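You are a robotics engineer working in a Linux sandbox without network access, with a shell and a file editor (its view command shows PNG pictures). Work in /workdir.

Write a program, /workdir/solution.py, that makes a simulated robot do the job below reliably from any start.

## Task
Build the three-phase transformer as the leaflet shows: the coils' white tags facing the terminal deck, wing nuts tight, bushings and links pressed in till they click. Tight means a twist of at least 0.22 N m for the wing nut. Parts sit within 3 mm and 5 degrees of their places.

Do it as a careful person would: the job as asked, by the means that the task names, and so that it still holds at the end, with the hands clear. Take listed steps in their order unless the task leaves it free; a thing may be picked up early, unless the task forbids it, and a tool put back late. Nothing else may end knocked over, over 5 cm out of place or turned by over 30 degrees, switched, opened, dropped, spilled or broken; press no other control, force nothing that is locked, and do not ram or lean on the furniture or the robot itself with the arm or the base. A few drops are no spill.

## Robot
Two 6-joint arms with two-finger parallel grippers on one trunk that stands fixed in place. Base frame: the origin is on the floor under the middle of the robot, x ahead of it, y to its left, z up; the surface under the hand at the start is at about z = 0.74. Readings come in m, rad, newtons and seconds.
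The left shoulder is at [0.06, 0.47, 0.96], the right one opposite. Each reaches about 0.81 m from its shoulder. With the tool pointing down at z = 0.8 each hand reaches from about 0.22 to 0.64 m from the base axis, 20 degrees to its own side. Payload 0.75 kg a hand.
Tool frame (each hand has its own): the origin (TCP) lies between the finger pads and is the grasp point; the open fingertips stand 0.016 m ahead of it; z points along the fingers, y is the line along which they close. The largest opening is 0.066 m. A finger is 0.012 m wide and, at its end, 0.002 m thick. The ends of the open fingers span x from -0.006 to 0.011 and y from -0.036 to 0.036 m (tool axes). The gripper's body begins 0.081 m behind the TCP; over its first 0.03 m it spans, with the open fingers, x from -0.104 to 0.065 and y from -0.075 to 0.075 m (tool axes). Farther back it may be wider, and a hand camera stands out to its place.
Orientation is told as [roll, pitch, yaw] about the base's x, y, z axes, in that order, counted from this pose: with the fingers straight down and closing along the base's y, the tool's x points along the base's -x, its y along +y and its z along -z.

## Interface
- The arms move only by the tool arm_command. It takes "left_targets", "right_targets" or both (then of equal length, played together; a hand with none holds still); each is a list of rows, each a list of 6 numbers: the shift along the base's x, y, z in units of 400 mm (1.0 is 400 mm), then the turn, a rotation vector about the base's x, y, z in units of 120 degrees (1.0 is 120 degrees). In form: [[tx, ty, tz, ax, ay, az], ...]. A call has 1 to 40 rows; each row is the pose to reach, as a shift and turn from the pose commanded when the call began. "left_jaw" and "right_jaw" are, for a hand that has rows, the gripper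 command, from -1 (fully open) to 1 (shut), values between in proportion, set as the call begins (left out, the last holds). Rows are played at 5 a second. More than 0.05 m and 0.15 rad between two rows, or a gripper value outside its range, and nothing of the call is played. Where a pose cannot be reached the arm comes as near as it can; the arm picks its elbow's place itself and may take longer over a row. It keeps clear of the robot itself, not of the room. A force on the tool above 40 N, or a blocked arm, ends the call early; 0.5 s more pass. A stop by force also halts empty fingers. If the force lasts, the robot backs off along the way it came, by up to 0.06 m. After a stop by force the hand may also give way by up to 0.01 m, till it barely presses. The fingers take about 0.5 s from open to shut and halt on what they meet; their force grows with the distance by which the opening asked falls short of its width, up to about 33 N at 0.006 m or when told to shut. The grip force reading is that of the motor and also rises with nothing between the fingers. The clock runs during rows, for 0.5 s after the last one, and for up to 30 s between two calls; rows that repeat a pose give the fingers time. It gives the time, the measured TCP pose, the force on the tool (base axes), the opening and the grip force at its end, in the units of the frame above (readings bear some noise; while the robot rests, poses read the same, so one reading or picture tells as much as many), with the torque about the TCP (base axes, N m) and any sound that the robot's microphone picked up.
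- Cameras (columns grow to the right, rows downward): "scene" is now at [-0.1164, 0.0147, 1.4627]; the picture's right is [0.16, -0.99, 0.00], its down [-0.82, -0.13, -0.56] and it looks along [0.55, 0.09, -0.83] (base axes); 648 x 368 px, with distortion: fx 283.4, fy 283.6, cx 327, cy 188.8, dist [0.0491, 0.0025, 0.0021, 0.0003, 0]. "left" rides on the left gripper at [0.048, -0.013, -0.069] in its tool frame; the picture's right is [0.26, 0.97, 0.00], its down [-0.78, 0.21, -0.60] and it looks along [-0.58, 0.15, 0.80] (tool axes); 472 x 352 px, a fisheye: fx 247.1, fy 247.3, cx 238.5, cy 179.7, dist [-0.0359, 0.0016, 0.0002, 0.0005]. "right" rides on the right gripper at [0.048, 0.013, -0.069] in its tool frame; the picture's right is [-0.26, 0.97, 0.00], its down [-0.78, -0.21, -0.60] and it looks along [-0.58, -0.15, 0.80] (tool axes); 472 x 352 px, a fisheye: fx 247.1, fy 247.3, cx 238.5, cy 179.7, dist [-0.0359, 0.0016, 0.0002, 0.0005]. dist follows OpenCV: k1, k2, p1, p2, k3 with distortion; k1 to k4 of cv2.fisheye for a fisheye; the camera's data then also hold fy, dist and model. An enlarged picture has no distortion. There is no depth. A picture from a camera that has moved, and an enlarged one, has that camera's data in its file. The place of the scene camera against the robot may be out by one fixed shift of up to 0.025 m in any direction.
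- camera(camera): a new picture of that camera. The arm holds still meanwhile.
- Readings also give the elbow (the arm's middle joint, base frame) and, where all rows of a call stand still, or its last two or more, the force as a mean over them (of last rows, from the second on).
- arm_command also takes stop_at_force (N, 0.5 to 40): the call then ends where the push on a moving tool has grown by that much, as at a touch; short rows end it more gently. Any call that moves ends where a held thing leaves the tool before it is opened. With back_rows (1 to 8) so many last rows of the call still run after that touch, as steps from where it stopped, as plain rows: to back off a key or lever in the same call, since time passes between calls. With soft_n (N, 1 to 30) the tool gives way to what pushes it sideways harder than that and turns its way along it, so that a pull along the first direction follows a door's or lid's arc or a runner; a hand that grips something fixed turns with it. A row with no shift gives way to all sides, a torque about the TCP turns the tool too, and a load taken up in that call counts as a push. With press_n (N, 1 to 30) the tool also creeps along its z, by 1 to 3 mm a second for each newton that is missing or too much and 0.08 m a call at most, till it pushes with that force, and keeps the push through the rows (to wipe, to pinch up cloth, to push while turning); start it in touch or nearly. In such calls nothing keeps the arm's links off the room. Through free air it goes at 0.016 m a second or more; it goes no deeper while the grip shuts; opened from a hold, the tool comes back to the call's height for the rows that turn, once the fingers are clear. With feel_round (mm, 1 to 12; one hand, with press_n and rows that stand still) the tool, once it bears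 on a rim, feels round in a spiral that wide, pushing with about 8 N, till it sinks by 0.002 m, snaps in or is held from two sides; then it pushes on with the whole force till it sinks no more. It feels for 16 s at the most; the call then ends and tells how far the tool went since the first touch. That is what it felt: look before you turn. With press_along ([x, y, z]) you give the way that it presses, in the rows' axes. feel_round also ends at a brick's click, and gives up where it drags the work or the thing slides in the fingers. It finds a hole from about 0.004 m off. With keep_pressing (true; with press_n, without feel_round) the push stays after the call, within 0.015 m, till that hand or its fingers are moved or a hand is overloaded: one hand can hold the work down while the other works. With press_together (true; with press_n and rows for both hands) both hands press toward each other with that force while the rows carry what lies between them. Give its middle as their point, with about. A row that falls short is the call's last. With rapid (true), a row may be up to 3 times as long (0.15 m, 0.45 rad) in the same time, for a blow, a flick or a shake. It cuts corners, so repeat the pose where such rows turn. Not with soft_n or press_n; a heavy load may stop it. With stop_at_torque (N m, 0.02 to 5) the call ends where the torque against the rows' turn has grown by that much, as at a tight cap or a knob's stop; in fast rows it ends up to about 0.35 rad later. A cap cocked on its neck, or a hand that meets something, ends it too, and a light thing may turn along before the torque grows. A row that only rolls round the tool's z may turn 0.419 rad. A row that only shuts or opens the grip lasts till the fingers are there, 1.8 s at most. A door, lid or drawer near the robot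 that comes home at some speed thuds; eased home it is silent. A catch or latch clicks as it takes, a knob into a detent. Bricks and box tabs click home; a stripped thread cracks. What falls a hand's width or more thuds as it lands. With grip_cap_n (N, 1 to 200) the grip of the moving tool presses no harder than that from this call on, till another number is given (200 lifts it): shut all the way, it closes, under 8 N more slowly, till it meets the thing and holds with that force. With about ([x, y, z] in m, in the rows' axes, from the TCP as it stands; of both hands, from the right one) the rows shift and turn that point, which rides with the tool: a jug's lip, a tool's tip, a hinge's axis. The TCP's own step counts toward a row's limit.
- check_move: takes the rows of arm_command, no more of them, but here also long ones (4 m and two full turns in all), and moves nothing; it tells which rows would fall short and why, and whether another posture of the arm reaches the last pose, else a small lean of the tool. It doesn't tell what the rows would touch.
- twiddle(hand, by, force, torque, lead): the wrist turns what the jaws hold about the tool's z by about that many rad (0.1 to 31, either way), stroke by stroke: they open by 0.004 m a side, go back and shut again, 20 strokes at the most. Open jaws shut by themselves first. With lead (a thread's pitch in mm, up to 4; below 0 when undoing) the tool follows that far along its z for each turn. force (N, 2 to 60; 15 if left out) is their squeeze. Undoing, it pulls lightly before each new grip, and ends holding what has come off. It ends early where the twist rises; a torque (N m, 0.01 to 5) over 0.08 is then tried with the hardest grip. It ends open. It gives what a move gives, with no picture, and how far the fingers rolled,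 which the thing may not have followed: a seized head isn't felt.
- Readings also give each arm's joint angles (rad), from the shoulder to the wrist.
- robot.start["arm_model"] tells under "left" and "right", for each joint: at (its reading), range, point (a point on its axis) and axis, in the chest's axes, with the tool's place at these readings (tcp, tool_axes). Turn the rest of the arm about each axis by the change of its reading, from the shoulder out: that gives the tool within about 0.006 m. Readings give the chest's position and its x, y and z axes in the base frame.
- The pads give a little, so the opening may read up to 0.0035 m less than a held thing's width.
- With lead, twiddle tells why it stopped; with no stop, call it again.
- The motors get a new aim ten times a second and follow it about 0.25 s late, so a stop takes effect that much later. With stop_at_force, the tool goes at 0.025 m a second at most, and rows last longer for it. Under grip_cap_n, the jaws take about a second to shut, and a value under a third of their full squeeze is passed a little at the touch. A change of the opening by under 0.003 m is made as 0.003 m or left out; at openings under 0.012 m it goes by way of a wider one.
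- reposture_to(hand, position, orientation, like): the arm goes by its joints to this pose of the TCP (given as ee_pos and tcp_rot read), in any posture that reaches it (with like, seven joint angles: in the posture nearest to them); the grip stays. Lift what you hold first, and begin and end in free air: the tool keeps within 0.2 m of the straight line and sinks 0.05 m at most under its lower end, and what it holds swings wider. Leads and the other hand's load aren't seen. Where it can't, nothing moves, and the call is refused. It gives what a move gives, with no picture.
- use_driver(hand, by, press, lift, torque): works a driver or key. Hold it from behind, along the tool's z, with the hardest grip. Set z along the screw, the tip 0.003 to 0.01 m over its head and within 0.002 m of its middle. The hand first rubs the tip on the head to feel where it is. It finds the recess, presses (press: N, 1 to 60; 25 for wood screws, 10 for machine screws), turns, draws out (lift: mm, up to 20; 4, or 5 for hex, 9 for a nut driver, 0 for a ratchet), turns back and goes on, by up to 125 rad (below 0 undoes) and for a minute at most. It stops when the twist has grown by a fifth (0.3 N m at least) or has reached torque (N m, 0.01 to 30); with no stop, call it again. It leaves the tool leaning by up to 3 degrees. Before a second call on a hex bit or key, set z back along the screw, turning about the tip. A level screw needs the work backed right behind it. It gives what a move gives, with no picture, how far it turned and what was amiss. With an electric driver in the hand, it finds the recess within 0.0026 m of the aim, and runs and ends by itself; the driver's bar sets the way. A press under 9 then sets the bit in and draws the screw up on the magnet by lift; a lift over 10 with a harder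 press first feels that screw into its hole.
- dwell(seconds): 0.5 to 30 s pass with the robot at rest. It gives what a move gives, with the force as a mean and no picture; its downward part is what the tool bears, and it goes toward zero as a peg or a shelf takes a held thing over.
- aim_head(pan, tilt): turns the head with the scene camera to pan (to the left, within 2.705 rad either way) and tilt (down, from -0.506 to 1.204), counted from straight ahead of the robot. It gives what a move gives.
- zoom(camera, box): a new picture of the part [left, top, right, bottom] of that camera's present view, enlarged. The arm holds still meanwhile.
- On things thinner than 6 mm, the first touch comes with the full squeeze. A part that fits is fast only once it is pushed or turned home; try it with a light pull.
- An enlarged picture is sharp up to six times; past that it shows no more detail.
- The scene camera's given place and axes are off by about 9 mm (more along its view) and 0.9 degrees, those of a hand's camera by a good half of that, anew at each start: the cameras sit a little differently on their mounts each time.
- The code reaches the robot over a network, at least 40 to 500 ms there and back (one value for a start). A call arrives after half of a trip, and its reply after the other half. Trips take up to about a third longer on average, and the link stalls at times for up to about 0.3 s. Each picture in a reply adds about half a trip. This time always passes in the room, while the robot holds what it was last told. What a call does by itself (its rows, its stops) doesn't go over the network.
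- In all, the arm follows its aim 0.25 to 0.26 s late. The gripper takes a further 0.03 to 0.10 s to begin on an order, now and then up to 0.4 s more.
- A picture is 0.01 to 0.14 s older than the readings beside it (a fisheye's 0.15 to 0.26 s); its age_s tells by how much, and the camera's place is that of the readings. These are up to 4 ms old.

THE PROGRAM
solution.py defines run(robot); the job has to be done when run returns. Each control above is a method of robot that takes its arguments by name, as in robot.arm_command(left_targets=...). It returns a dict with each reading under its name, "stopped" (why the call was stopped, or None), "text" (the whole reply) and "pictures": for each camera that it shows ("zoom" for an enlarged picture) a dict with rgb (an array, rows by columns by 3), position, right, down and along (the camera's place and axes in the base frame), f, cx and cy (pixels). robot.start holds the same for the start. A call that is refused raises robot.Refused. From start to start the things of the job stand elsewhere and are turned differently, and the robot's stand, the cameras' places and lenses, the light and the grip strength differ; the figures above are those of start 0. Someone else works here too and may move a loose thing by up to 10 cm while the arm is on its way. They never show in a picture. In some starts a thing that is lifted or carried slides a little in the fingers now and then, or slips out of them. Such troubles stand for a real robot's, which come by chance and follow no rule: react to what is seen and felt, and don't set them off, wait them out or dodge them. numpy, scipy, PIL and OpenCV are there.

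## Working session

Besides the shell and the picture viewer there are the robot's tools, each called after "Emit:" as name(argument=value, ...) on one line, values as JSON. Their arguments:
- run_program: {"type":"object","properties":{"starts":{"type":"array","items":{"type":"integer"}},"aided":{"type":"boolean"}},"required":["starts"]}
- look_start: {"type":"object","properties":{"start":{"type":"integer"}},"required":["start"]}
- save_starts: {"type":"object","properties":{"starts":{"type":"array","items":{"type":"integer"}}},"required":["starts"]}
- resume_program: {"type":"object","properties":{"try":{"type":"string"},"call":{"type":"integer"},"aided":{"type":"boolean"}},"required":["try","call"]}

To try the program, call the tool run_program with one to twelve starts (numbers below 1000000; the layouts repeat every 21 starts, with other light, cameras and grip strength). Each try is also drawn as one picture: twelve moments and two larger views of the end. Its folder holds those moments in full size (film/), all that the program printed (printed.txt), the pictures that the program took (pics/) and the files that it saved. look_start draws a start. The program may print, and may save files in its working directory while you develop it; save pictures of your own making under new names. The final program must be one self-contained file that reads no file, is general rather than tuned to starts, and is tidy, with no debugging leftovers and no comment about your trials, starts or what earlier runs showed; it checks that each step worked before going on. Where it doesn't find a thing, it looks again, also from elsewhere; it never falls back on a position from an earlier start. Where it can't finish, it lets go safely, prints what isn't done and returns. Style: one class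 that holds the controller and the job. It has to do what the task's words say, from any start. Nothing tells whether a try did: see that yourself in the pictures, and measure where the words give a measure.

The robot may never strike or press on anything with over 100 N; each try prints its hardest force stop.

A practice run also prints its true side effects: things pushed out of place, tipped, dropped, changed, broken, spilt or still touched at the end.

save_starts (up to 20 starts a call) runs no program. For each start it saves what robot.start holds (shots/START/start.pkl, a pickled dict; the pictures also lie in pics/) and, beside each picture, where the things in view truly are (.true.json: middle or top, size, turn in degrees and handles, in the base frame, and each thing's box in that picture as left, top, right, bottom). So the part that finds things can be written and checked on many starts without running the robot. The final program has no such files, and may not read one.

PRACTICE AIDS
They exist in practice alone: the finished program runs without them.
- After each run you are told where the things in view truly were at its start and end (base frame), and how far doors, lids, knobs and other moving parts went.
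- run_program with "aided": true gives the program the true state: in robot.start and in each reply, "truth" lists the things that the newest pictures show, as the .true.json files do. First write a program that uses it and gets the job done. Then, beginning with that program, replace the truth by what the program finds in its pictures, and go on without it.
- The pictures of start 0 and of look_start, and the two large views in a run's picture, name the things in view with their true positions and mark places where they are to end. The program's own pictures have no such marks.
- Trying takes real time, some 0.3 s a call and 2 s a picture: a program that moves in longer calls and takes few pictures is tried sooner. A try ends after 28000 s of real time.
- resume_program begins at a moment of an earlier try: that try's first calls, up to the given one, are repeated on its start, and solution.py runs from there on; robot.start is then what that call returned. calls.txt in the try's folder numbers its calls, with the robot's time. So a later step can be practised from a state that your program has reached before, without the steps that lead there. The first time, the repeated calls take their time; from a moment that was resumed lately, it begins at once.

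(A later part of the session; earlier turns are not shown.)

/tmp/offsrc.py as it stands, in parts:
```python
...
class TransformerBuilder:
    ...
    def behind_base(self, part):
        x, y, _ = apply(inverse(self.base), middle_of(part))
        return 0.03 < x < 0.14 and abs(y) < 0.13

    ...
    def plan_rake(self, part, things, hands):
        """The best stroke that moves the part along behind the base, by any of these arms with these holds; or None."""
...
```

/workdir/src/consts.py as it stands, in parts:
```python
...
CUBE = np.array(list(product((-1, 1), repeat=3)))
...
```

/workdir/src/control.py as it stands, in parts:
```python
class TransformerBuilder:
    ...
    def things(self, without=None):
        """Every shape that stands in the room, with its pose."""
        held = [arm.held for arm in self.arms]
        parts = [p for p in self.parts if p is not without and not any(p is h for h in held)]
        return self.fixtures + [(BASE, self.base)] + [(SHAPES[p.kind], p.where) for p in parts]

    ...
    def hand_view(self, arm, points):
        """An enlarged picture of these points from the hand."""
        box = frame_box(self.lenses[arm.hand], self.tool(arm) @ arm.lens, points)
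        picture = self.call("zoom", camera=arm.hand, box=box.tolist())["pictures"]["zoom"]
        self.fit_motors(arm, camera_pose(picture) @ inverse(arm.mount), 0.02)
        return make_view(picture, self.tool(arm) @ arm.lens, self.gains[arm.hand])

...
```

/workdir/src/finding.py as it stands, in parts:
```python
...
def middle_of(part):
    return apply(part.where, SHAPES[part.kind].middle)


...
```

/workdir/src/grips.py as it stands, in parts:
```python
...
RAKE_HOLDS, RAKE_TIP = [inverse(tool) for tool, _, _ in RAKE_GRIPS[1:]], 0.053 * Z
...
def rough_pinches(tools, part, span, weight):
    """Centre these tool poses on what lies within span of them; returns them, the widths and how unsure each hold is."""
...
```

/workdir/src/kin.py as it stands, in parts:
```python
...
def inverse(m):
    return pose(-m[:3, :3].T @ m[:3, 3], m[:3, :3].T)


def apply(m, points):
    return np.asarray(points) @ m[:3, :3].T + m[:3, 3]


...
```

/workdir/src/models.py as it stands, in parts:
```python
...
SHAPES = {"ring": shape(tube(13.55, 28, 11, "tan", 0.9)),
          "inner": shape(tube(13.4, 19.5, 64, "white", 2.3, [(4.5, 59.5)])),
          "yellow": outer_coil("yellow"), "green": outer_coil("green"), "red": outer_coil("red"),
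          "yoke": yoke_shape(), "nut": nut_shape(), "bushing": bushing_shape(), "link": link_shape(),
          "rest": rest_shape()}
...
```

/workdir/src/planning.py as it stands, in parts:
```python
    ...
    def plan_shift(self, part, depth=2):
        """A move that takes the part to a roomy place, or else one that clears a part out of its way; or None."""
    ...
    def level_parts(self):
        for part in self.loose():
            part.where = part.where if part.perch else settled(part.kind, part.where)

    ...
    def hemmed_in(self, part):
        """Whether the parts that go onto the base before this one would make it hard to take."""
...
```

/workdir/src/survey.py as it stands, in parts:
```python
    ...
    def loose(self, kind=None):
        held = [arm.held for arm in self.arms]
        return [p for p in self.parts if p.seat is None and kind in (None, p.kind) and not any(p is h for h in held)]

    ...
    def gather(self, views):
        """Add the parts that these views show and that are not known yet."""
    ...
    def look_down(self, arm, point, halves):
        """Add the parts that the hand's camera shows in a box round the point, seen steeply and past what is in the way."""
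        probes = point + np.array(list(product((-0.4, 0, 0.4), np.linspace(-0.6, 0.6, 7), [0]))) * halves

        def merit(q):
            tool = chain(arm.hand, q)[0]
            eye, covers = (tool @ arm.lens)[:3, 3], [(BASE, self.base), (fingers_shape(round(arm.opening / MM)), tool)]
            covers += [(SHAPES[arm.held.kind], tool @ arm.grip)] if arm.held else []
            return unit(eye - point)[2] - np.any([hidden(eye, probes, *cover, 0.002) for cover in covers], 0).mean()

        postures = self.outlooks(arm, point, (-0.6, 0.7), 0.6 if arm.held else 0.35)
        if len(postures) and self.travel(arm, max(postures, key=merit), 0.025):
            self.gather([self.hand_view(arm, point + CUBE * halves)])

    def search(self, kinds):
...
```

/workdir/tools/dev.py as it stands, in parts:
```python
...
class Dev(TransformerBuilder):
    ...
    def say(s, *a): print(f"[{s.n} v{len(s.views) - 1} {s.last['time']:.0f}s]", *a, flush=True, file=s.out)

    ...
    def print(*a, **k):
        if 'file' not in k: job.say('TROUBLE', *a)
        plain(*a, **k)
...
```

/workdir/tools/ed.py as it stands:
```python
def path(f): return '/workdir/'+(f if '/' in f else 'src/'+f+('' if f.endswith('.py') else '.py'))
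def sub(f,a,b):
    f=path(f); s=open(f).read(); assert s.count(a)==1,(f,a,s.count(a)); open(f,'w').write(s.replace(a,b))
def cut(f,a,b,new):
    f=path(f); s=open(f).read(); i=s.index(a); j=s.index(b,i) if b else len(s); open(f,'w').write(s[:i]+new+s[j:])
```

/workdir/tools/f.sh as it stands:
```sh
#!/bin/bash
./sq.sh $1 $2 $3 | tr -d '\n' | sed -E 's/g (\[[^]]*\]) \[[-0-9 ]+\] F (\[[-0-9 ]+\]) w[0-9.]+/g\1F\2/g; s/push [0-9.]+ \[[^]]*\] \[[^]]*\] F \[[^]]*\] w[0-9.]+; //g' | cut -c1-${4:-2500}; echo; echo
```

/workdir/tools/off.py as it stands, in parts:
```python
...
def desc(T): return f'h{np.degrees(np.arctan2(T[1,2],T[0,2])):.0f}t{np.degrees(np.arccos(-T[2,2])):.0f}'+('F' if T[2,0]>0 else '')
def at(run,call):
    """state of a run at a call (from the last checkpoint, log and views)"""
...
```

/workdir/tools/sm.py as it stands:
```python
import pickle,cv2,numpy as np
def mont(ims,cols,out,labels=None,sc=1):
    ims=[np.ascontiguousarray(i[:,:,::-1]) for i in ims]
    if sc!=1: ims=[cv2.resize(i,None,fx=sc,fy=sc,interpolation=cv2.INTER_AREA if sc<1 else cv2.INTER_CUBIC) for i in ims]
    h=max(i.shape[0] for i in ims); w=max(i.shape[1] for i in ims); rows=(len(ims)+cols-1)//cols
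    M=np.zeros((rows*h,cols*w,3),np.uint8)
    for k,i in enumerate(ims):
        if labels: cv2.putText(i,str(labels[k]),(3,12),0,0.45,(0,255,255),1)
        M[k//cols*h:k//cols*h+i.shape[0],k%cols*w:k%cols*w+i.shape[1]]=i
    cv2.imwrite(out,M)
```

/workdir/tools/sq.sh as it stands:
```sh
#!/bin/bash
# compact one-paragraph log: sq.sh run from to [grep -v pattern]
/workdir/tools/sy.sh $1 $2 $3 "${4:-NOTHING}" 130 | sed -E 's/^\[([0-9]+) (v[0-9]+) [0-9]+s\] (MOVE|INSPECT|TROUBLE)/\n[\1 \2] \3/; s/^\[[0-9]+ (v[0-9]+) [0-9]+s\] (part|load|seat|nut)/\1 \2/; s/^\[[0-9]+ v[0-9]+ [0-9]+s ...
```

```bash
cd /workdir && sed -n 200,320p src/planning.py; cat src/raking.py
```

```text
    def hooking_offers(arm, part):
        """Tool poses that put the fingertips into an upright coil: cost, pose and opening of each; an inner one may topple."""
        if part.kind == "ring" or not open_topped(part):
            return []
        hooks, turns = hooks_of(part.kind), np.arange(72) * np.pi / 36
        tools = pose(middle_of(part) - SHAPES[part.kind].middle[2] * Z, spin(2, turns))[:, None] @ hooks.tools
        costs = awkwardness(arm.hand, tools) + hooks.costs + 3 * (part.kind == "inner")
        return zip(costs.ravel(), tools.reshape(-1, 4, 4), np.tile(hooks.widths, len(turns)))

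    def towing_offers(self, arm, part):
        """Tool poses that grip a coil in any way, or the yoke anywhere along its length: cost, pose and width of each."""
        if part.kind != "yoke" or abs(part.where[2, 2]) < 0.9:
            return self.rough_offers(arm, part, False, True) if part.kind in COILS + ("inner",) else []
        grips, along = grips_of("yoke"), np.arange(-6, 7) * 0.012
        tools = (resting("yoke", Z, middle_of(part), heading_of(part.where))
                 @ pose(np.outer(along, X))[:, None] @ grips.tools)
        costs = awkwardness(arm.hand, tools) + 12 * np.abs(along)[:, None] + 3 * np.maximum(0.6 + tools[..., 2, 2], 0)
        return zip(costs.ravel(), tools.reshape(-1, 4, 4), np.tile(grips.widths, len(along)))

    def remoteness(self, part, things):
        """For shifts of the part on a centimetre grid: how much sliding is then left before it lies handy."""
        shifts = np.stack(np.meshgrid(SLIDE_GRID, SLIDE_GRID, [0.0], indexing="ij"), -1)[:, :, 0]
        fixed, room = (self.table_room(part, pose(shifts) @ part.where, these) for these in (things, self.things(part)))
        reach = np.min([np.linalg.norm((middle_of(part) + shifts - SHOULDER[hand])[..., :2], axis=-1) for hand in SIDE], 0)
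        toll = np.where(fixed > 0, np.where(room > 0.004, 0.01, 0.025), 1.0)
        left = 6 * np.maximum(reach - (0.47 if part.kind == "yoke" else 0.55), 0) + 4 * np.maximum(0.03 - room, 0) + toll
        for _ in SLIDE_GRID:
            left = np.minimum(left, cv2.erode(left, cv2.getStructuringElement(cv2.MORPH_CROSS, (3, 3))) + toll)
        return left

    def plan_slide(self, part, things):
        """The best way to slide the part between these things toward a handier place, or None."""
        strokes = spin(2, np.arange(24) * np.pi / 12)[:, None, :, 0] * np.arange(16)[:, None] * 0.01
        room = self.table_room(part, pose(strokes) @ part.where, things)
        cells = ((strokes[..., :2] - SLIDE_GRID[0]) / 0.01).round().astype(int)
        left = self.remoteness(part, self.standing(part))[cells[..., 0], cells[..., 1]]
        moves, itself = [], [(SHAPES[part.kind], part.where)]
        for way, source in (("tow", self.towing_offers), ("hook", self.hooking_offers), ("press", self.pressing_offers)):
            offers = sorted(((*offer, arm) for arm in self.arms for offer in source(arm, part) if offer[0] < np.inf),
                            key=lambda offer: offer[0])
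            enough = len(moves) + 12
            for cost, tool, opening, arm in offers[:600]:
                wide = opening + 0.008 * (way == "tow")
                cost += self.crowding(arm, things, tool, max(wide - 0.008, 0))
                if np.isinf(cost) or self.room(arm, solve_arm(arm.hand, tool), wide, itself, 0.001)[0] < 0:
                    continue
                fine = (room >= min(room[0, 0], 0.006)) & np.isfinite(awkwardness(arm.hand, pose(strokes) @ tool))
                fine[:, 9:] &= way != "press"
                while True:
                    gains = (left[0, 0] - left) * np.logical_and.accumulate(fine, 1)
                    heading, last = np.unravel_index(np.argmax(gains), gains.shape)
                    clear = [self.room(arm, q, wide, things, 0.002)[0] > 0
                             for q in solve_arm(arm.hand, pose(strokes[heading, 1:last + 1]) @ tool)]
                    if all(clear):
                        break
                    fine[heading, 1 + clear.index(False)] = False
                moves.append(SimpleNamespace(cost=cost + 3.5 - 12 * gains.max(), gain=gains.max(), part=part, arm=arm,
                                             take=tool, grip=None, width=opening, release=None, way=way,
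                                             stroke=strokes[heading, last]))
                if len(moves) == enough:
                    break
        return min((move for move in moves if move.gain > 0.015), key=lambda move: move.cost, default=None)

    def standing(self, part):
        """The things that are not to be moved out of this part's way."""
        movable = [p.where for p in self.loose() if p.kind != "rest" and p.perch is None]
        return [thing for thing in self.things(part) if not any(thing[1] is where for where in movable)]

    def free_up(self, part, things):
        """The best move that lifts or slides the part from among these things to a roomier place, or None."""
        lift = self.rough_grip(part, things)
        lies = [part.where]
        if part.kind == "yoke" and abs(part.where[2, 2]) < 0.7:
            lies = [part.where @ pose(rotation=spin(0, angle)) for angle in (0.9, -0.9)]
        lift = lift and next(filter(None, (self.choose_spot(lift, lie) for lie in lies)), None)
        heavy = lift and (abs(part.where[2, 2]) > 0.9 if part.kind == "yoke"
                          else burden(lift.arm, part.kind, lift.take) > LIFTABLE)
        if part.perch or lift and lift.cost < 3 and not heavy:
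            return lift
        if heavy:
            lift.cost += 1
        slid = self.plan_slide(part, things)
        move = slid if slid and (not lift or slid.cost < lift.cost or heavy) else lift
        if (not move or move.cost > 3.5) and self.behind_base(part) and any(p is not part for p in self.loose("bushing")):
            return self.plan_rake(part, things, list(product(self.arms, RAKE_HOLDS))) or move
        return move

    def plan_shift(self, part, depth=2):
        """A move that takes the part to a roomy place, or else one that clears a part out of its way; or None."""
        move = self.free_up(part, self.things(part))
        wanted = None if move and move.cost < 3.5 or depth == 0 else self.free_up(part, self.standing(part))
        if not wanted or move and move.cost < wanted.cost + 0.7:
            return move
        shifts = [pose()] if wanted.stroke is None else pose(np.linspace(0, wanted.stroke, 12))
        others = [p for p in self.loose() if p is not part and p.kind != "rest" and p.perch is None]
        for shift, other in product(shifts, others):
            thing, tools = [(SHAPES[other.kind], other.where)], shift @ wanted.take @ pose(np.outer((0, -STAND_OFF), Z))
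            if (any(self.room(wanted.arm, q, wanted.width + 0.008, thing, 0.004)[0] < 0.003
                    for q in solve_arm(wanted.arm.hand, tools))
                    or wanted.stroke is not None and self.table_room(part, shift @ part.where, thing) < 0.008):
                self.reserved = [(SHAPES[part.kind], ahead @ part.where) for ahead in shifts]
                clearing, self.reserved = self.plan_shift(other, depth - 1), []
                return clearing or move
        return move

    def level_parts(self):
        for part in self.loose():
            part.where = part.where if part.perch else settled(part.kind, part.where)

    def next_move(self, place):
        """The best move toward filling this seat, or None."""
        self.level_parts()
        parts = self.perched(place) or self.loose(place.kind)
        moves = [move for move in (self.plan(part, self.seat_stations(place)) for part in parts) if move]
        moves = moves or [move for move in (self.plan_shift(part) for part in parts if not self.threaded(part)) if move]
        return min(moves, key=lambda move: move.cost, default=None)

    def hemmed_in(self, part):
        """Whether the parts that go onto the base before this one would make it hard to take."""
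        order = [place.kind for place in self.seats]
        coming = [(SHAPES[place.kind], self.base @ place.where) for place in self.seats[:order.index(part.kind)]]
    # ------------------------------------------------------------ raking parts out from behind the base

    def behind_base(self, part):
        x, y, _ = apply(inverse(self.base), middle_of(part))
        return 0.03 < x < 0.14 and abs(y) < 0.13

    def rake_room(self, arm, hold, tool, things):
        """How clear of these things the hand stays, with a bushing held at this pose for a rake that may graze them."""
        load = np.vstack([apply(hold, skin_of("bushing", 0.004)) + 0.005 * tool[2, :3], GULLET])
        cost = awkwardness(arm.hand, tool)
        if np.isinf(cost):
            return -np.inf
        return min(self.room(arm, solve_arm(arm.hand, tool), 0.024, things, 0.01, load)) - 0.001 * cost

    def wriggle(self, arm, hold, tool, rate, enough, swing, stray=0.0):
        """Turn the tool a little about the rake's tip, and shift it, as long as that is rated better but not enough."""
        q, best = solve_arm(arm.hand, tool), rate(tool)
        for change in self.random.normal(0, [stray, stray, 0] + 3 * [swing], (30, 6)) * self.random.uniform(0.4, 1.8, (30, 1)):
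            moved = nudged(best[1], change, apply(best[1] @ hold, RAKE_TIP))
            if best[0] < enough and np.abs(solve_arm(arm.hand, moved) - q).max() < 7 * swing:
                best = max(best, rate(moved), key=lambda rated: rated[0])
        return best

    def rake_step(self, arm, hold, tool, things, enough):
        """The room and the pose of the tool, turned about the rake's tip if it has not room enough."""
        return self.wriggle(arm, hold, tool, lambda moved: (self.rake_room(arm, hold, moved, things), moved), enough, 0.033)

    def rake_exit(self, arm, hold, tool, things):
        """Tool poses that raise the rake from here into free air; None if there is no such way."""
        tools = [tool]
        while len(tools) < 24:
            room, tool = self.rake_step(arm, hold, pose(0.007 * Z) @ tools[-1], things, 0.008 if len(tools) > 4 else 0.002)
            tools.append(tool)
            if room < SNUG or room > 0.007 and len(tools) > 5:
                break
        return np.array(tools) if room > 0.002 else None

    @staticmethod
    def rake_setter(part, ahead, hold):
        """A function that lowers tool poses till the rake hooks the part well, or lies on it or on the table.

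        It also tells how far the rake would have to rise from there to pass over the part as it moves ahead.
        """
        frame = inverse(pose((*middle_of(part)[:2], TABLE), np.column_stack([ahead, np.cross(Z, ahead), Z])))

        def cells(points):
            return tuple(np.clip(np.moveaxis(points, -1, 0)[:2] / MM + 100, 0, 199).astype(int))

        relief, surface = np.zeros((200, 200)), apply(frame @ part.where, skin_of(part.kind, 0.001))
        np.maximum.at(relief, cells(surface), surface[:, 2])
        floor = cv2.dilate(relief, np.ones((5, 5)))
        ridge = cv2.erode(np.maximum.accumulate(relief[::-1])[::-1], np.ones((1, 7)))

        def lowered(tools):
            rakes = frame @ tools @ hold
            points = skin_of("bushing", 0.003) @ np.swapaxes(rakes[..., :3, :3], -1, -2) + rakes[..., None, :3, 3]
            depth = (ridge[cells(points)] - points[..., 2]).max(-1)
            drop = np.minimum((points[..., 2] - floor[cells(points)]).min(-1), 0.014 - depth)
            return pose(np.multiply.outer(-drop, Z)) @ tools, depth + drop

        return lowered

    def rake_offers(self, arm, hold, part, ahead, things):
        """Some tool poses from which the rake takes the part along, each with its merit: room and depth of the hook.

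        The rake's tip goes into a bore that is open at the top, else anywhere round the part.
        """
        lowered = self.rake_setter(part, ahead, hold)
        spread = 0.0 if open_topped(part) else SHAPES[part.kind].reach + 0.008

        def rate(tool):
            tool, depth = lowered(tool)
            if depth < HOOK:
                return -np.inf, tool
            return min(self.rake_room(arm, hold, tool, things), 0.003) - 0.4 * (0.014 - depth), tool

        yaw, tilt, roll = self.random.uniform((-np.pi, 0, -np.pi), (np.pi, 1.2, np.pi), (90000, 3)).T
        tips = middle_of(part) + self.random.uniform(-spread, spread, (len(yaw), 3)) * [1, 1, 0]
        tools = pose(tips, aimed(yaw, tilt) @ spin(2, roll)) @ pose(-RAKE_TIP) @ inverse(hold)
        tools, depths = lowered(tools[np.isfinite(awkwardness(arm.hand, tools, 0.1))][:4000])
        offers = [rate(tool) for tool in tools[(depths > HOOK) & np.isfinite(awkwardness(arm.hand, tools))][:1200]]
        for swing, count in ((0.14, 24), (0.12, 18), (0.08, 14), (0.05, 12), (0.025, 10)):
            unlike = []
            for _, tool in sorted(offers, key=lambda offer: -offer[0]):
                if len(unlike) < count and all(np.abs(tool - other).max() > 0.1 + swing for other in unlike):
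                    unlike.append(tool)
            offers = [self.wriggle(arm, hold, tool, rate, 0.0025, swing, swing * spread) for tool in unlike]
        return [offer for offer in offers if offer[0] > SNUG - 0.002]

    def plan_rake(self, part, things, hands):
        """The best stroke that moves the part along behind the base, by any of these arms with these holds; or None."""
        moves, middle = [], middle_of(part)
        for (arm, hold), side in product(hands, (1, -1)):
            if side == SIDE[arm.hand] and side * middle[1] < -0.005:
                continue
            ahead = side * self.base[:3, 1]
            length = np.clip(0.17 + (self.base[:3, 3] - middle) @ ahead, 0.02, 0.16)
            shifts = pose(np.arange(0, length, 0.006)[:, None] * ahead)
            free = self.table_room(part, shifts @ part.where, things[len(self.fixtures) + 1:]) > 0.002
            rooms = [things + [(SHAPES[part.kind], shift @ part.where)] for shift in shifts]
            for merit, take in self.rake_offers(arm, hold, part, ahead, rooms[0]):
                path, least = [take], self.rake_room(arm, hold, take, rooms[0])
                while len(path) < len(shifts) and free[len(path)]:
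                    room, tool = self.rake_step(arm, hold, shifts[1] @ path[-1], rooms[len(path)], min(least, 0.001))
                    if room < SNUG:
                        break
                    least, path = min(least, room), path + [tool]
                stroke = shifts[len(path) - 1, :3, 3]
                gain = abs(middle[1] + stroke[1]) - abs(middle[1])
                cost = 5.5 - 15 * gain - 300 * min(least, merit, 0.002) + 0.3 * (hold[0, 2] < 0)
                if gain > 0.017 and all(cost < move.cost for move in moves):
                    entry, leaving = (self.rake_exit(arm, hold, path[i], rooms[i]) for i in (0, len(path) - 1))
                    if entry is not None and leaving is not None:
                        moves.append(SimpleNamespace(cost=cost, part=part, arm=arm, take=take, grip=None, width=0.024,
                                                     release=None, way="rake", hold=hold, stroke=stroke,
                                                     entry=entry[::-1], path=np.array(path), leaving=leaving))
        return moves[-1] if moves else None

    def fetch_rake(self, arm, hold):
        """Take a bushing into this hand so that it sits as the hold says; returns the move that would put it back."""
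        others = np.abs(grips_of("bushing").tools @ hold - pose()).max((1, 2)) > 1e-6
        for _ in range(6):
            self.level_parts()
            stop = self.station("bushing", pose((0.4, -0.25 * SIDE[arm.hand], 0.95), spin(0, np.pi)),
                                release=SimpleNamespace(cost=0.0))
            stop.costs += 20 * others
            stop.costs[[other is not arm for other in self.arms]] = np.inf
            stop.least = stop.costs.min(1)
            move = min(filter(None, (self.plan(part, [stop]) for part in self.loose("bushing"))),
                       key=lambda move: move.cost, default=None)
            require(move, "there is no bushing to rake with")
            self.make_room(move.arm)
            if move.release is None:
                self.carry_out(move)
            elif self.pick(move):
                move.end, move.put = move.part.where, move.part.where @ inverse(arm.grip)
                return move
        raise RuntimeError("no bushing could be taken to rake with")

    def rake(self, move):
        """Bring the rake down into the part or beyond it, draw it along and raise it again."""
        arm, part = move.arm, move.part
        top = apply(part.where, SHAPES[part.kind].corners)[:, 2].max()
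        above = max(sum(apply(tool @ move.hold, skin_of("bushing"))[:, 2].min() > top + 0.002 for tool in move.entry), 1)
        require(self.travel(arm, solve_arm(arm.hand, move.entry[0]), 0.008), "no way to the part")
        self.follow(arm, list(solve_arm(arm.hand, move.entry[:above])))
        if self.height(arm, move.entry[above - 1]) > 0.005:
            return self.hoist(arm, 0.03)
        found = self.sight_part(arm, part, 0.008)
        change = (middle_of(found) - middle_of(part)) * [1, 1, 0]
        shift = pose(change * (found.score > 0.5 and found.support > 25 and np.linalg.norm(change) < 0.008))
        self.settle(arm, shift @ move.entry[above - 1], 0.0012)
        shift[2, 3] = -0.0025 * (top < TABLE + 0.03)
        for leg in [*move.entry[above:, None], *np.split(move.path, np.arange(1, len(move.path), 3))]:
            stopped = self.follow(arm, list(solve_arm(arm.hand, shift @ leg)))
            if stopped or arm.force[2] > 9 or np.linalg.norm((self.tool(arm) - shift @ leg[-1])[:3, 3]) > 0.016:
                return self.hoist(arm, 0.045)
        self.follow(arm, list(solve_arm(arm.hand, shift @ move.leaving)))

    def rake_out(self, move):
        """Draw a part out from behind the base with a bushing for a rake, which is put back once it has slipped."""
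        arm, kind, place = move.arm, move.part.kind, middle_of(move.part)
        part, back, stroke, misses = move.part, self.fetch_rake(arm, move.hold), np.zeros(3), -1
        hold = arm.grip
        for _ in range(10):
            self.forget(part)
            for _ in range(2):
                if self.missing(kind):
                    self.look_down(arm, place + stroke / 2, (0.07, 0.08 + abs(stroke[1]) / 2, 0.03))
            if self.missing(kind):
                self.survey()
            require(not self.missing(kind), "the part is not where it was thought to be")
            self.level_parts()
            part = min(self.loose(kind), key=lambda other: np.linalg.norm(middle_of(other) - place))
            misses += (middle_of(part) - place) @ unit(stroke) < 0.012
            firm = self.sight_load(arm) and arm.grip[:3, 2] @ hold[:3, 2] > np.cos(0.2) and misses < 4
            move = firm and self.behind_base(part) and self.plan_rake(part, self.things(part), 2 * [(arm, arm.grip)])
            if not move:
                break
            self.rake(move)
            place, stroke = middle_of(part), move.stroke
        self.set_down(back)
```

```bash
cd /workdir/tools && ./f.sh 048_start166 407 560 3500; grep -n "LEAFLET" ../src/*.py | cut -c1-200 | head -3; ls ../runs/048_start166 | grep -v ckpt
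```

```text
v124 part bushing 0.62/247 [1.5 0.6 0.3] [-0.1 -0.2 -1]; [407 v124] MOVE inner left slide tow -5.3 [685 128 760] h-27t35 [-20 0 0] w41; v125 part inner 0.75/151 [0.3 -1 -2] [-0.5 -0 0]; g[-1.2 0.1 -1.8]F[-7 5 1]; v126 part inner 0.75/142 [-0.4 -0.1 0.3] [0.2 0 0.1]; g[-0.1 -0.7 0.5]F[-8 4 1]; g[2.2 -0.8 1.9]F[8 -5 -2]; shut w 0.0 g 25.7 T [0.08 0.13 0]; g[0.4 1.4 -0.9]F[1 0 -3]; g[1.4 1.1 0.9]F[8 -5 -1]; v127 part inner 0.80/161 [13 5.9 -1.3] [-0.3 0 10.5]; [422 v127] MOVE red left rough 0.5 [599 198 768] h9t50F h54t50F [320 60 740] w56 a0 M10.9/12.2; v128 part red 0.75/234 [-0.7 -1.3 -2.1] [0.2 0.3 0.2]; g[-2 0.1 -0.9]F[-2 2 2]; v129 part red 0.67/208 [0.4 -0.2 0.1] [0.1 -0.1 -0.1]; g[0 0 0.8]F[-3 2 1]; shut w 56.1 g 33.3 T [0.03 0.06 0.13]; g[0.6 -0.1 -1.6]F[4 -3 -8]; v130 load True 0.63 8 [-2.1 0 -1.7] [-0.4 0 -0.5]; v131 load True 0.6 8 [-0 -0 0] [0 0 0.1]; g[0.3 0.2 0.6]F[-2 7 -2]; g[0.2 -0.3 -0.1]F[-3 6 0]; g[2.7 0.6 0.4]F[-2 9 2]; v132 part red 0.73/236 [2.2 0.7 -0] [-0.1 0.5 -0.5]; [438 v132] MOVE inner left slide tow -19.3 [702 129 760] h-15t39 [-150 0 0] w36; v133 part inner 0.80/134 [-0 0 -2.1] [-0.4 -0.1 -0.1]; g[0 -1.8 0.5]F[-7 4 1]; v134 part inner 0.76/128 [-0.2 -0 -0] [0.1 0 -0.1]; g[0.4 -0.6 2]F[-7 4 2]; g[1.2 0.3 1.3]F[1 -1 1]; shut w 0.0 g 23.5 T [0.02 -0.04 -0.01]; g[-0.1 0.9 -0]F[4 -2 -4]; g[0.2 0.5 -0.9]F[4 -2 -3]; v135 part inner 0.08/72 [5.6 -45.8 5] [-0.8 -0.3 -7.8]; [471 v135] TROUBLE look round inner; [472 v136] TROUBLE inner: the part is not where it was thought to be; g[0.7 0.4 -1.9]F[4 -3 -3]; [476 v137] INSPECT inner False 0.18 [0 0 0] [0 0 0] []; SURVEY missing ['inner']; SEARCH 10 missing ['inner']; SURVEY missing ['inner']; SEARCH 10 missing ['inner']; [559 v173] TROUBLE inner: no part is within reach; 


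../src/models.py:114:LEAFLET = shape(hull([(x, y, z) for x, z in ((125, 0), (255, 280), (320, 280), (320, 0)) for y in (-220, 220)], "white",
../src/survey.py:25:        self.fixtures = [PLATFORM, (LEAFLET, self.base), (CLUTTER, pose())]
../src/survey.py:32:        self.fixtures = [PLATFORM, (LEAFLET, self.base)]
calls.txt
film.png
log.pkl
printed.txt
say.txt
solution.py
```

View /workdir/runs/048_start166/film.png

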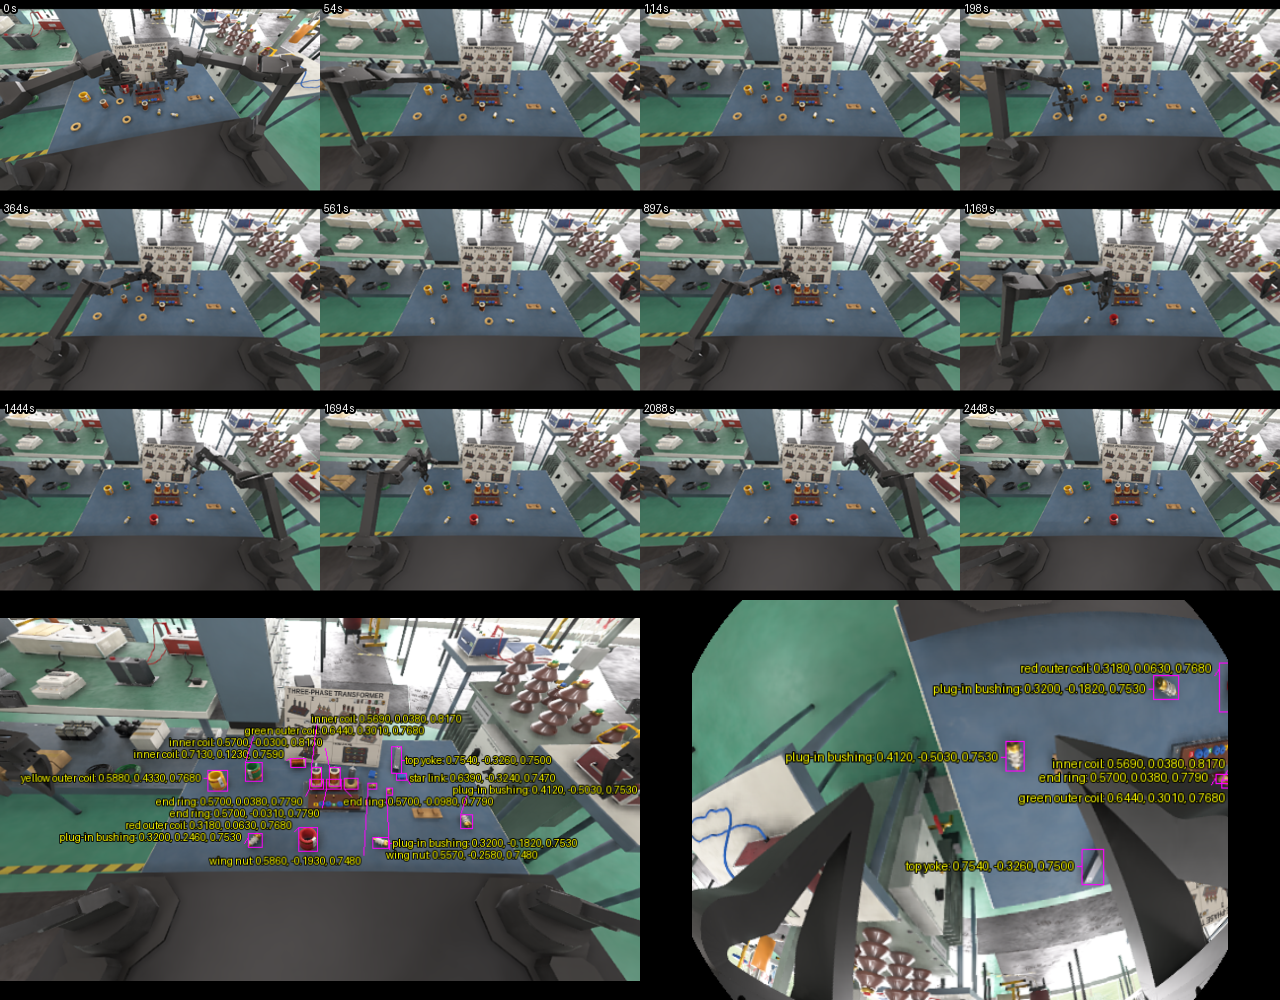

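```bash
cd /workdir/tools && sed -n 66,91p ../src/grips.py; cat > s43.py <<'E'
import glob,re
for f in sorted(glob.glob('../runs/0[34][0-9]_start*/say.txt')):
    L=open(f).read().split('\n')
    for i,l in enumerate(L):
        if 'MOVE' in l and 'slide tow' in l and 'yoke' not in l:
            j=i+1; w=''; last=''
            while j<len(L) and 'MOVE' not in L[j] and 'SURVEY' not in L[j]:
                if 'shut w' in L[j]: w=L[j].split('shut w')[1].split()[0]
                if ' part ' in L[j] and 'TROUBLE' not in L[j]: last=re.sub(' +',' ',L[j].split(' part ')[1])[:40]
                j+=1
            print(f.split('/')[2].replace('_start',':'),re.sub(' +',' ',l.split('MOVE')[1]).replace('slide tow','').replace('.',''),'->',w,last)
E
python3 s43.py | tail -30
```

```text
def rough_pinches(tools, part, span, weight):
    """Centre these tool poses on what lies within span of them; returns them, the widths and how unsure each hold is."""
    middle, points = middle_of(part), apply(part.where, skin_of(part.kind, 0.0015 + 0.025 * SHAPES[part.kind].reach))
    points = points[np.linalg.norm((points - middle)[:, :2], axis=1) < 0.045]
    local = (points - tools[:, None, :3, 3]).astype(np.float32) @ tools[:, :3, :3].astype(np.float32)
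    back = 0.016 - local[..., 2]
    inside = np.minimum(back, 0.005 + 0.3 * back - np.abs(local[..., 0] - 0.0025))
    inside[(back > 0.036) | (np.abs(local[..., 1]) > span)] = -1
    reaches, slopes, touches = [], [], []
    for side in (1, -1):
        rim, pad, core = (np.where(inside > margin, side * local[..., 1] - 0.095 * back, -1)
                          for margin in (-0.0015, 0.0, 0.003))
        near = pad > pad.max(1, keepdims=True) - 0.0007
        reaches.append(pad.max(1))
        slopes.append((rim.max(1) - core.max(1)) / 0.0045)
        touches.append((local * near[..., None]).sum(1) / near.sum(1, keepdims=True))
    widths, slope = reaches[0] + reaches[1], np.maximum(*slopes)
    skew = np.linalg.norm((touches[0] - touches[1])[:, ::2], axis=1) / np.maximum(widths, 0.005)
    held = (tools @ pose((touches[0] + touches[1]) / 2))[:, :3, 3]
    lever = np.linalg.norm((held - middle)[:, :2], axis=1) * weight
    widest = min(0.028 if part.kind == "bushing" else 0.0595, 1.5 * span)
    sound = (widths > 0.005) & (widths < widest) & (slope < 0.7) & (skew < 1.1) & (lever < 0.06)
    return (tools @ pose(np.outer(reaches[0] - reaches[1], Y) / 2), widths,
            np.where(sound, 2 * sum(slopes) + 2 * skew + 25 * lever, np.inf))

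038:103  inner left  -199 [760 553 760] h-12t35F [-135 -36 0] w39 ->  inner 0.09/167 [ 5.5 -3. -0.1] [ 0. 0.1 
038:103  inner left  35 [637 123 760] h-8t34F [-7 7 0] w38 -> 38.2 inner 0.67/168 [6.8 3. 1.3] [ 0. -0. 2.9
038:60  red right  -158 [ 673 -229 769] h22t25 [-106 -28 0] w56 -> 55.8 red 0.68/145 [-2.4 -0.5 0.4] [-0.2 -0.1 
038:95  inner right  -179 [587 -7 772] h72t45 [ -36 -135 0] w38 ->  inner 0.53/34 [ 6.9 -7.6 -0.2] [-0. -0.1
038:95  inner right  -177 [594 -15 772] h56t36 [-106 -106 0] w38 ->  inner 0.45/23 [ 5.8 15.4 1.6] [ 0.3 0.2 
039:105  red right  -104 [ 628 -148 769] h40t17F [ -0 -120 0] w56 -> 55.7 red 0.51/242 [-1.7 -1.7 -0.1] [ 1.6 -0.1
039:106  inner left  17 [643 1 772] h-57t65 [-106 106 0] w38 -> 38.4 inner 0.74/165 [-0.4 1.7 -0.4] [-1.1 -1.
039:108  inner left  20 [674 35 772] h-22t53F [-130 75 0] w38 -> 38.1 inner 0.86/143 [-0.2 -2.4 0. ] [-0. 0.2 
044:118  red right  -92 [661 -80 769] h46t42 [ -28 -106 0] w58 ->  red 0.32/171 [ 1.7 -5.6 -0.2] [ -0.2 0.7
044:118  red right  13 [ 654 -122 769] h40t35 [ -75 -130 0] w59 ->  red 0.15/212 [-2.7 9.3 0.1] [-0. 0.2 12.
044:118  red right  25 [ 645 -111 769] h33t29F [ -0 -150 0] w57 ->  red 0.24/164 [ 0. 15.2 -2.5] [2.5 0.3 5.
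044:118  red right  21 [ 646 -113 769] h54t32 [ -36 -135 0] w57 ->  red 0.21/202 [10.6 27. 2. ] [-96.7 -14.2
044:118  red right  18 [ 648 -145 769] h73t49 [-92 -92 0] w56 ->  red 0.12/282 [-3.5 6. 4.5] [-36.5 -2.1 2
044:118  red right  33 [650 -72 779] h63t55 [ -0 -120 0] w58 ->  red 0.28/193 [ -4.8 -12.9 2.5] [ 1.1 -0.
044:118  red right  -201 [653 -91 769] h51t40F [ -75 -130 0] w55 ->  red 0.24/211 [-2.4 -0. 2.2] [ 48.2 -47.8
044:119  red right  23 [ 665 -235 769] h32t27 [-120 0 0] w56 -> 55.8 red 0.75/222 [-0.3 -0.8 0. ] [-0.7 3.2 0
044:120  inner left  17 [651 31 772] h-53t50F [-75 130 0] w38 -> 38.4 inner 0.76/156 [ 0.1 -0.2 0.2] [ 0.2 -0.
044:123  red right  27 [ 665 -185 769] h60t32 [-18 -68 0] w56 -> 56.8 red 0.75/204 [ 2.9 -3.1 -0.3] [0.5 0.4 0
044:124  inner left  17 [649 124 760] h-36t30F [-99 99 0] w38 -> 38.1 inner 0.59/142 [-0. 2.5 0.7] [ 0. -0. 0.
046:127  inner left  17 [641 0 772] h-55t62 [-106 106 0] w38 -> 38.7 inner 0.84/152 [ 2.5 0.5 -1.3] [0.1 0.2 
046:129  inner left  20 [675 35 772] h-50t57 [-130 75 0] w38 -> 38.0 inner 0.86/156 [-1.7 0.1 -0.4] [ 0.1 0.1
046:139  red right  -118 [636 -91 769] h44t31F [-130 -75 0] w57 -> 56.4 red 0.69/170 [44.6 -0.2 1. ] [-0.8 -0.1 
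046:139  red right  34 [658 -94 768] h30t38F [ -0 -90 0] w55 -> 54.4 red 0.61/211 [20.8 0.4 -0.1] [-0.9 -0.1 
046:139  red right  -190 [ 679 -187 768] h5t34 [-150 0 0] w55 -> 55.4 red 0.58/168 [-1.1 -0.1 0.4] [-0.7 -0.1 
046:140  green left  17 [753 285 768] h-31t46 [-130 75 0] w57 -> 57.1 green 0.73/236 [-1.6 0.1 -0.4] [ 0. -0.4
046:140  red right  -177 [ 679 -207 769] h36t26 [-135 -36 0] w56 -> 55.4 red 0.56/242 [26.1 0.8 -0.6] [-0.4 -1.2 
048:141  inner left  18 [650 30 772] h-51t53 [-75 130 0] w38 -> 38.7 inner 0.87/156 [-0.5 -1.9 -0.3] [-0.2 -0
048:145  inner right  -106 [ 675 -169 760] h39t38F [ -75 -130 0] w38 -> 37.9 inner 0.63/144 [2.6 0.5 0.5] [0.2 0. 1.2
048:166  inner left  -53 [685 128 760] h-27t35 [-20 0 0] w41 -> 0.0 inner 0.80/161 [13. 5.9 -1.3] [-0.3 0. 1
048:166  inner left  -193 [702 129 760] h-15t39 [-150 0 0] w36 -> 0.0 inner 0.08/72 [ 5.6 -45.8 5. ] [-0.8 -0.
```

```bash
cd /workdir/tools && ./f.sh 048_start158 112 190 4200; echo; grep -h "MOVE\|RAKE\|TROUBLE" ../runs/048_start179/say.txt | grep -i "nut\|bush" | sed 's/  */ /g;s/\. / /g' | cut -c1-150 | head -12
```

```text
v42 part bushing 0.63/146 [-1.6 0.9 0.8] [-0.1 -0 0.5]; [112 v42] MOVE nut left slide rake 4.2 [619 45 748] h-59t46F [-1 126 0] w24; v43 part bushing 0.65/146 [-0.8 -0.2 -0.6] [-0.2 -0 0]; g[-1.6 0.4 -0.2]F[0 1 1]; v44 part bushing 0.57/141 [-0 -0.2 -0.3] [-0 -0 0.1]; g[0.1 0 -0.4]F[1 1 1]; shut w 22.7 g 33.1 T [-0.11 0.05 -0.05]; g[0.4 -0.2 0.3]F[2 2 -4]; v45 load True 0.64 4 [0.6 0.5 0.9] [-1.5 -0 -1]; v47 load True 0.64 4 [0.6 -0.3 0.5] [0.8 1.5 0.5]; RAKE nut 4.4 [618 45 748] h-61t47F h-106t51F [-1 126 0]; rake [60 -10 58] err [1.1 0.7 -1.6] [-0 1 1] F [1 0 2] w22.7; rake [60 -10 23] err [2.6 3.5 -1] [1 -1 6] F [4 -2 -2] w22.7; v48 part nut 0.00/0 [1.1 1.7 -0] [0 -0 -6.3];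 rake [60 -10 23] err [1.5 3.4 -1.4] [2 4 5] F [-2 3 2] w22.7; g[1.4 3.3 -1.4]F[-2 3 2]; rake [60 -10 23] err [2.1 2 1.5] [3 -6 -1] F [0 0 -4] w22.7; g[2 1.9 1.6]F[0 0 -4]; rake [60 -10 23] err [2.3 2.3 -0.2] [-13 8 18] F [5 -1 1] w22.7; g[1.8 2.8 -0.8]F[5 -1 1]; rake [60 -10 14] err [1.5 2.5 8.6] [3 -12 -10] F [-8 7 5] w22.7; rake [60 -10 7] err [10.3 9.5 1.6] [-9 4 35] F [-1 4 4] w22.7; rake [60 -10 -0] err [9.7 10.6 1.8] [-1 2 23] F [3 4 6] w22.7; rake [60 -10 -0] err [9.8 11.1 1.9] [-1 -6 21] F [16 -4 -3] w22.7; rake [60 8 -0] err [7.2 8 1.5] [1 -7 7] F [6 1 -1] w22.7; rake [60 26 -0] err [4.8 2.5 0.4] [-7 0 8] F [-4 8 6] w22.7; rake [60 44 -0] err [-3.1 -4.1 0.9] [-7 15 18] F [17 -5 0] w22.7; rake [60 62 -0] err [-11 -13.9 0.6] [7 -5 -39] F [10 -3 2] w22.7; rake [49 48 45] err [-11.5 -4.1 -15.2] [21 16 -25] F [4 -1 -3] w22.7; g[-10 -5.1 -14.7]F[4 -1 -3]; rake [37 44 45] err [-0.8 2.2 -2.8] [4 4 2] F [3 -0 -4] w22.7; g[-0.7 2 -2.7]F[3 -0 -4]; v54 load True 0.73 4 [-0.3 0.3 -0.3] [-0.7 -0.8 -0.4]; v55 load True 0.45 8 [0.5 0.1 -0.1] [-0 0 -0]; g[-2 -2 0.3]F[-1 -2 2]; g[-0.2 -0.6 0.5]F[-4 -2 6]; g[1 -0.5 -1]F[-0 0 -2]; v56 part bushing 0.65/142 [-6.7 0.9 0.3] [-0 -0 -1.5]; [155 v56] MOVE nut left slide rake 5.4 [617 50 748] h-65t40F [-1 120 0] w24; v57 part bushing 0.64/146 [-0 0.3 -0.6] [0.2 -0 0]; g[0.2 0.3 0.2]F[1 0 2]; v58 part bushing 0.56/138 [-0.1 -0.1 -0.3] [-0.1 -0 0]; g[-0.8 0.7 -0.1]F[1 2 1]; shut w 23.0 g 32.7 T [0.08 0.02 -0.05]; g[0.8 -0.7 -0.5]F[2 2 -4]; v59 load True 0.59 4 [0.2 1 0.7] [-2.4 -0.8 -1.7]; v61 load True 0.79 4 [0 0 0.2] [-0.1 0.2 -0.1]; RAKE nut 4.4 [616 50 748] h-67t42F h-117t48F [-1 120 0]; rake [45 -8 51] err [4.3 2.9 2.3] [1 -14 -4] F [2 -0 1] w23.0; rake [45 -8 23] err [-1.4 -0.9 -3.2] [1 12 -1] F [-8 4 1] w23.0; v62 part nut 0.70/15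 [0 -0.2 -0.1] [-11.2 -3 -0.5]; rake [45 -8 23] err [0.5 -0.1 -1.4] [2 -1 2] F [10 -5 -4] w23.0; g[0.5 -0.2 -1.4]F[10 -5 -4]; rake [45 -8 23] err [-2.5 0 -0.6] [2 10 -2] F [-1 0 -3] w23.0; g[-2.1 -0.1 -0.7]F[-1 0 -3]; rake [45 -8 23] err [2.8 -2.1 3] [-10 -10 6] F [-0 -0 1] w23.0; g[2.1 -1.6 2.7]F[-0 -0 1]; rake [45 -8 14] err [-1 -0.3 0.6] [1 1 -2] F [-3 1 1] w23.0; rake [45 -8 7] err [3.7 5.2 3.1] [-6 16 21] F [-4 4 9] w23.0; rake [49 -3 55] err [-0.4 1.5 -3.9] [10 -11 -5] F [1 -0 -2] w23.0; g[-0.6 1.1 -3.4]F[1 -0 -2]; v64 load True 0.64 4 [-0.7 -0.3 -0.6] [0.6 -2.2 0.6]; v65 load True 0.59 8 [0.6 -0.1 0.2] [0.3 1.4 0.2]; g[-0.8 -1.7 0.2]F[-2 -1 1]; g[0.6 -0.8 0.7]F[-2 -2 1]; g[1 -0.2 0.1]F[-1 -2 -2]; v66 part bushing 0.66/146 [4.7 1 0.4] [0.1 -0 -0.9]; [186 v66] MOVE ring left seat d15 L0 3.6 [272 189 746] h-165t55 h1t55 [570 27 789] w56 a0 M7.7/12.2; v67 part ring 0.68/79 [-2.8 2.3 0] [-0.5 0.5 -0]; g[2.5 1.1 -0.6]F[1 -1 -1]; 



[59 v25 110s] MOVE nut left slide rake 4.4 [623 45 748.] h-54t42F [ -1 126 0.] w24
[59 v25 110s] MOVE bushing right relay 25.1 [ 496 -428 753.] h-3t5 h-131t16 [287 -77 753.] w26 a0 M7.6/12.2
[76 v30 173s] MOVE bushing left relay 8.8 [ 299 -100 753.] h-61t15 h-120t15 [333 543 753.] w26 a0 M10.4/12.2
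[106 v40 229s] RAKE nut 4.4 [620 46 748.] h-58t45F h-108t47F [ -1 126 0.]
[140 v55 281s] RAKE nut 4.2 [618 54 748.] h-66t42F h-119t44F [ -1 114 0.]
[146 v57 317s] RAKE nut 4.2 [614 62 751.] h-64t38F h-119t37F [ -1 108 0.]
[169 v66 368s] RAKE nut 4.4 [617 64 748.] h-63t36F h-110t41F [ -1 102 0.]
[553 v193 1084s] MOVE nut right seat d0 L0 3.2 [ 394 -256 748.] h-2t24 h31t65F [570 96 873.] w36 a0 M6.3/12.2
[795 v216 1449s] MOVE nut left rough 0.6 [617 164 748.] h-76t27F h-136t27F [334 -11 748.] w12 a0 M10.5/11.1
[811 v221 1479s] MOVE nut right seat d0 L0 2.7 [343 -20 748.] h121t34 h91t55F [572 -40 873.] w36 a0 M9.0/12.2
[828 v226 1519s] TROUBLE nut: the part slipped out of the fingers
[1056 v257 1867s] MOVE bushing right seat d0 L0 2.7 [ 554 -230 753.] h107t38F h1t55 [507 27 762.] w26 a0 M9.8/12.2
```

```bash
cd /workdir/tools && cat > s44.py <<'E'
from off import *
import glob,re
def show(run,call):
    s=at(run,call); s.level_parts()
    line=[l for l in open(f'../runs/{run}/say.txt') if l.startswith(f'[{call} ') and 'MOVE' in l][0]
    kind=line.split('MOVE ')[1].split()[0]; xyz=np.array([float(x) for x in re.findall(r'\[([^\]]*)\]',line)[1].split()])/1000
    part=min(s.loose(kind),key=lambda p:np.linalg.norm(middle_of(p)-xyz))
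    t=time.time(); m=s.plan_shift(part)
    if m is None: print(run,call,None); return
    info=''
    if m.part is part and getattr(m,'way','')=='tow':
        _,w,c=rough_pinches(m.take[None],part,1,0.3); pad=apply(inverse(part.where)@m.take,(0.0025,0,0.012))-SHAPES[kind].middle
        info=f'unsure {c[0]:.2f} pad {(pad*1000).round()}'
    print(run,call,'axis',part.where[:3,2].round(2),m.part.kind,m.arm.hand,getattr(m,'way','lift'),f'{m.cost:.1f}',desc(m.take),None if m.stroke is None else (m.stroke*1000).round(),f'w{m.width*1000:.0f}',info,f'{time.time()-t:.0f}s',flush=True)
if __name__=='__main__':
    for a in sys.argv[1:]:
        r,k,c=a.split(':'); show(f'{r}_start{k}',int(c))
E
grep -h "inner.*slide tow" ../runs/048_start145/say.txt ../runs/044_start124/say.txt | cut -c1-30; (timeout 500 python3 s44.py 048:166:407 048:166:438 &) ; cat > s45.py <<'E'
from off import *
s=at('048_start158',186); s.level_parts()
nut=[p for p in s.loose('nut') if s.behind_base(p)]
print([(middle_of(p)*1000).round() for p in s.loose('nut')], [s.hemmed_in(p) for p in nut], [p.where[:3,2].round(2) for p in nut])
for i in range(8):
    t=time.time(); m=s.plan_rake(nut[0],s.things(nut[0]),list(product(s.arms,RAKE_HOLDS)))
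    print(i,m and (m.arm.hand,round(m.cost,1),desc(m.take),(m.stroke*1000).round()),f'{time.time()-t:.0f}s',flush=True)
E
timeout 520 python3 s45.py
```

```text
[529 v171 1483s] MOVE inner ri
[371 v112 800s] MOVE inner lef
[array([ 392., -256.,  748.]), array([ 700., -205.,  748.])] [] []Traceback (most recent call last):
  File "/workdir/tools/s45.py", line 6, in <module>
    t=time.time(); m=s.plan_rake(nut[0],s.things(nut[0]),list(product(s.arms,RAKE_HOLDS)))
                                 ~~~^^^
IndexError: list index out of range
```

```bash
cd /workdir/tools && pkill -f s44.py; cat > e_.py <<'E'
from ed import *
sub('survey','''            self.gather([self.hand_view(arm, point + CUBE * halves)])
''','''            known = len(self.parts)
            self.gather([self.hand_view(arm, point + CUBE * halves)])
            self.parts[known:] = [p for p in self.parts[known:] if (np.abs(middle_of(p) - point) - halves).max() < 0.04]
''')
E
python3 e_.py; (timeout 500 python3 s44.py 048:166:407 048:166:438 > /tmp/a.txt 2>&1 &) ; timeout 500 python3 s44.py 048:145:529 044:124:371; sleep 20; cat /tmp/a.txt
```

```text
048_start145 529 axis [ 0.15 -0.99 -0.  ] inner right tow -10.9 h37t37F [ -75. -130.    0.] w38 unsure 0.20 pad [ 1. -1.  0.] 9s
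044_start124 371 axis [0.03 1.   0.  ] inner left tow 1.7 h-16t31F [-99.  99.   0.] w39 unsure 0.23 pad [ 0.  1. -4.] 9s
048_start166 407 axis [-0.08  1.    0.  ] inner left tow -6.4 h-11t34 [-70.   0.   0.] w40 unsure 2.53 pad [ 5.  9. 17.] 9s
048_start166 438 axis [-0.26  0.97 -0.  ] inner left tow -19.7 h-9t44 [-130.   75.    0.] w40 unsure 2.13 pad [ 5.  5. 26.] 7s
```

```bash
cd /workdir/tools && A=""; for r in 046_start139 046_start140 046_start127 046_start129 044_start123 048_start141 044_start118; do for c in $(grep "slide tow" ../runs/$r/say.txt | grep -v yoke | head -3 | sed 's/^\[\([0-9]*\) .*/\1/'); do A="$A ${r:0:3}:${r:9}:$c"; done; done; set -- $A; (timeout 560 python3 s44.py ${@:1:6} > /tmp/a.txt 2>&1 &) ; timeout 560 python3 s44.py ${@:7}; sleep 10; cat /tmp/a.txt
```

```text
046_start129 219 axis [0. 0. 1.] inner left tow 2.0 h-50t58 [-130.   75.    0.] w38 unsure 0.46 pad [-3.  3. 30.] 9s
044_start123 502 axis [ 0.07 -1.    0.  ] red right tow 2.7 h34t29 [-18. -68.   0.] w55 unsure 0.47 pad [ 3. 20. -1.] 8s
048_start141 350 axis [-0.  0.  1.] inner left tow 1.7 h-56t57F [-75. 130.   0.] w38 unsure 0.18 pad [ 2. -3. 30.] 7s
044_start118 458 axis [ 0.97  0.24 -0.  ] red right tow -9.3 h46t45 [ -28. -106.    0.] w58 unsure 1.09 pad [-3.  4. -0.] 9s
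044_start118 555 axis [-1.   -0.05  0.  ] red right tow 1.8 h47t41 [ -75. -130.    0.] w58 unsure 0.72 pad [1. 2. 8.] 9s
044_start118 578 axis [ 0.12 -0.99 -0.  ] red right tow 2.6 h51t38 [  -0. -150.    0.] w58 unsure 0.76 pad [-2.  2. 10.] 6s
046_start139 422 axis [ 0.11 -0.99 -0.01] red right tow -11.4 h50t39F [-130.  -75.    0.] w58 unsure 0.92 pad [-3.  2. 22.] 14s
```

```bash
sleep 60; cat /tmp/a.txt
```

```text
046_start139 422 axis [ 0.11 -0.99 -0.01] red right tow -11.4 h50t39F [-130.  -75.    0.] w58 unsure 0.92 pad [-3.  2. 22.] 14s
046_start139 440 axis [ 0.13 -0.99 -0.  ] yoke right tow 1.8 h88t25 [-116.   31.    0.] w24  44s
046_start139 468 axis [ 0.11 -0.99 -0.01] red right tow -19.0 h4t32F [-150.    0.    0.] w56 unsure 0.27 pad [-11.  19.  -0.] 7s
046_start140 353 axis [-0. -0.  1.] green left tow 1.8 h-28t44F [-130.   75.    0.] w56 unsure 0.25 pad [-7. -1. 26.] 10s
046_start140 466 axis [ 0.2  -0.98  0.01] red right tow -17.4 h34t29 [-135.  -36.    0.] w56 unsure 0.48 pad [ 17. -11.  -1.] 7s
046_start127 287 axis [-0.  0.  1.] inner left tow 1.6 h-25t56F [-106.  106.    0.] w38 unsure 0.16 pad [ 4. -2. 31.] 11s
```

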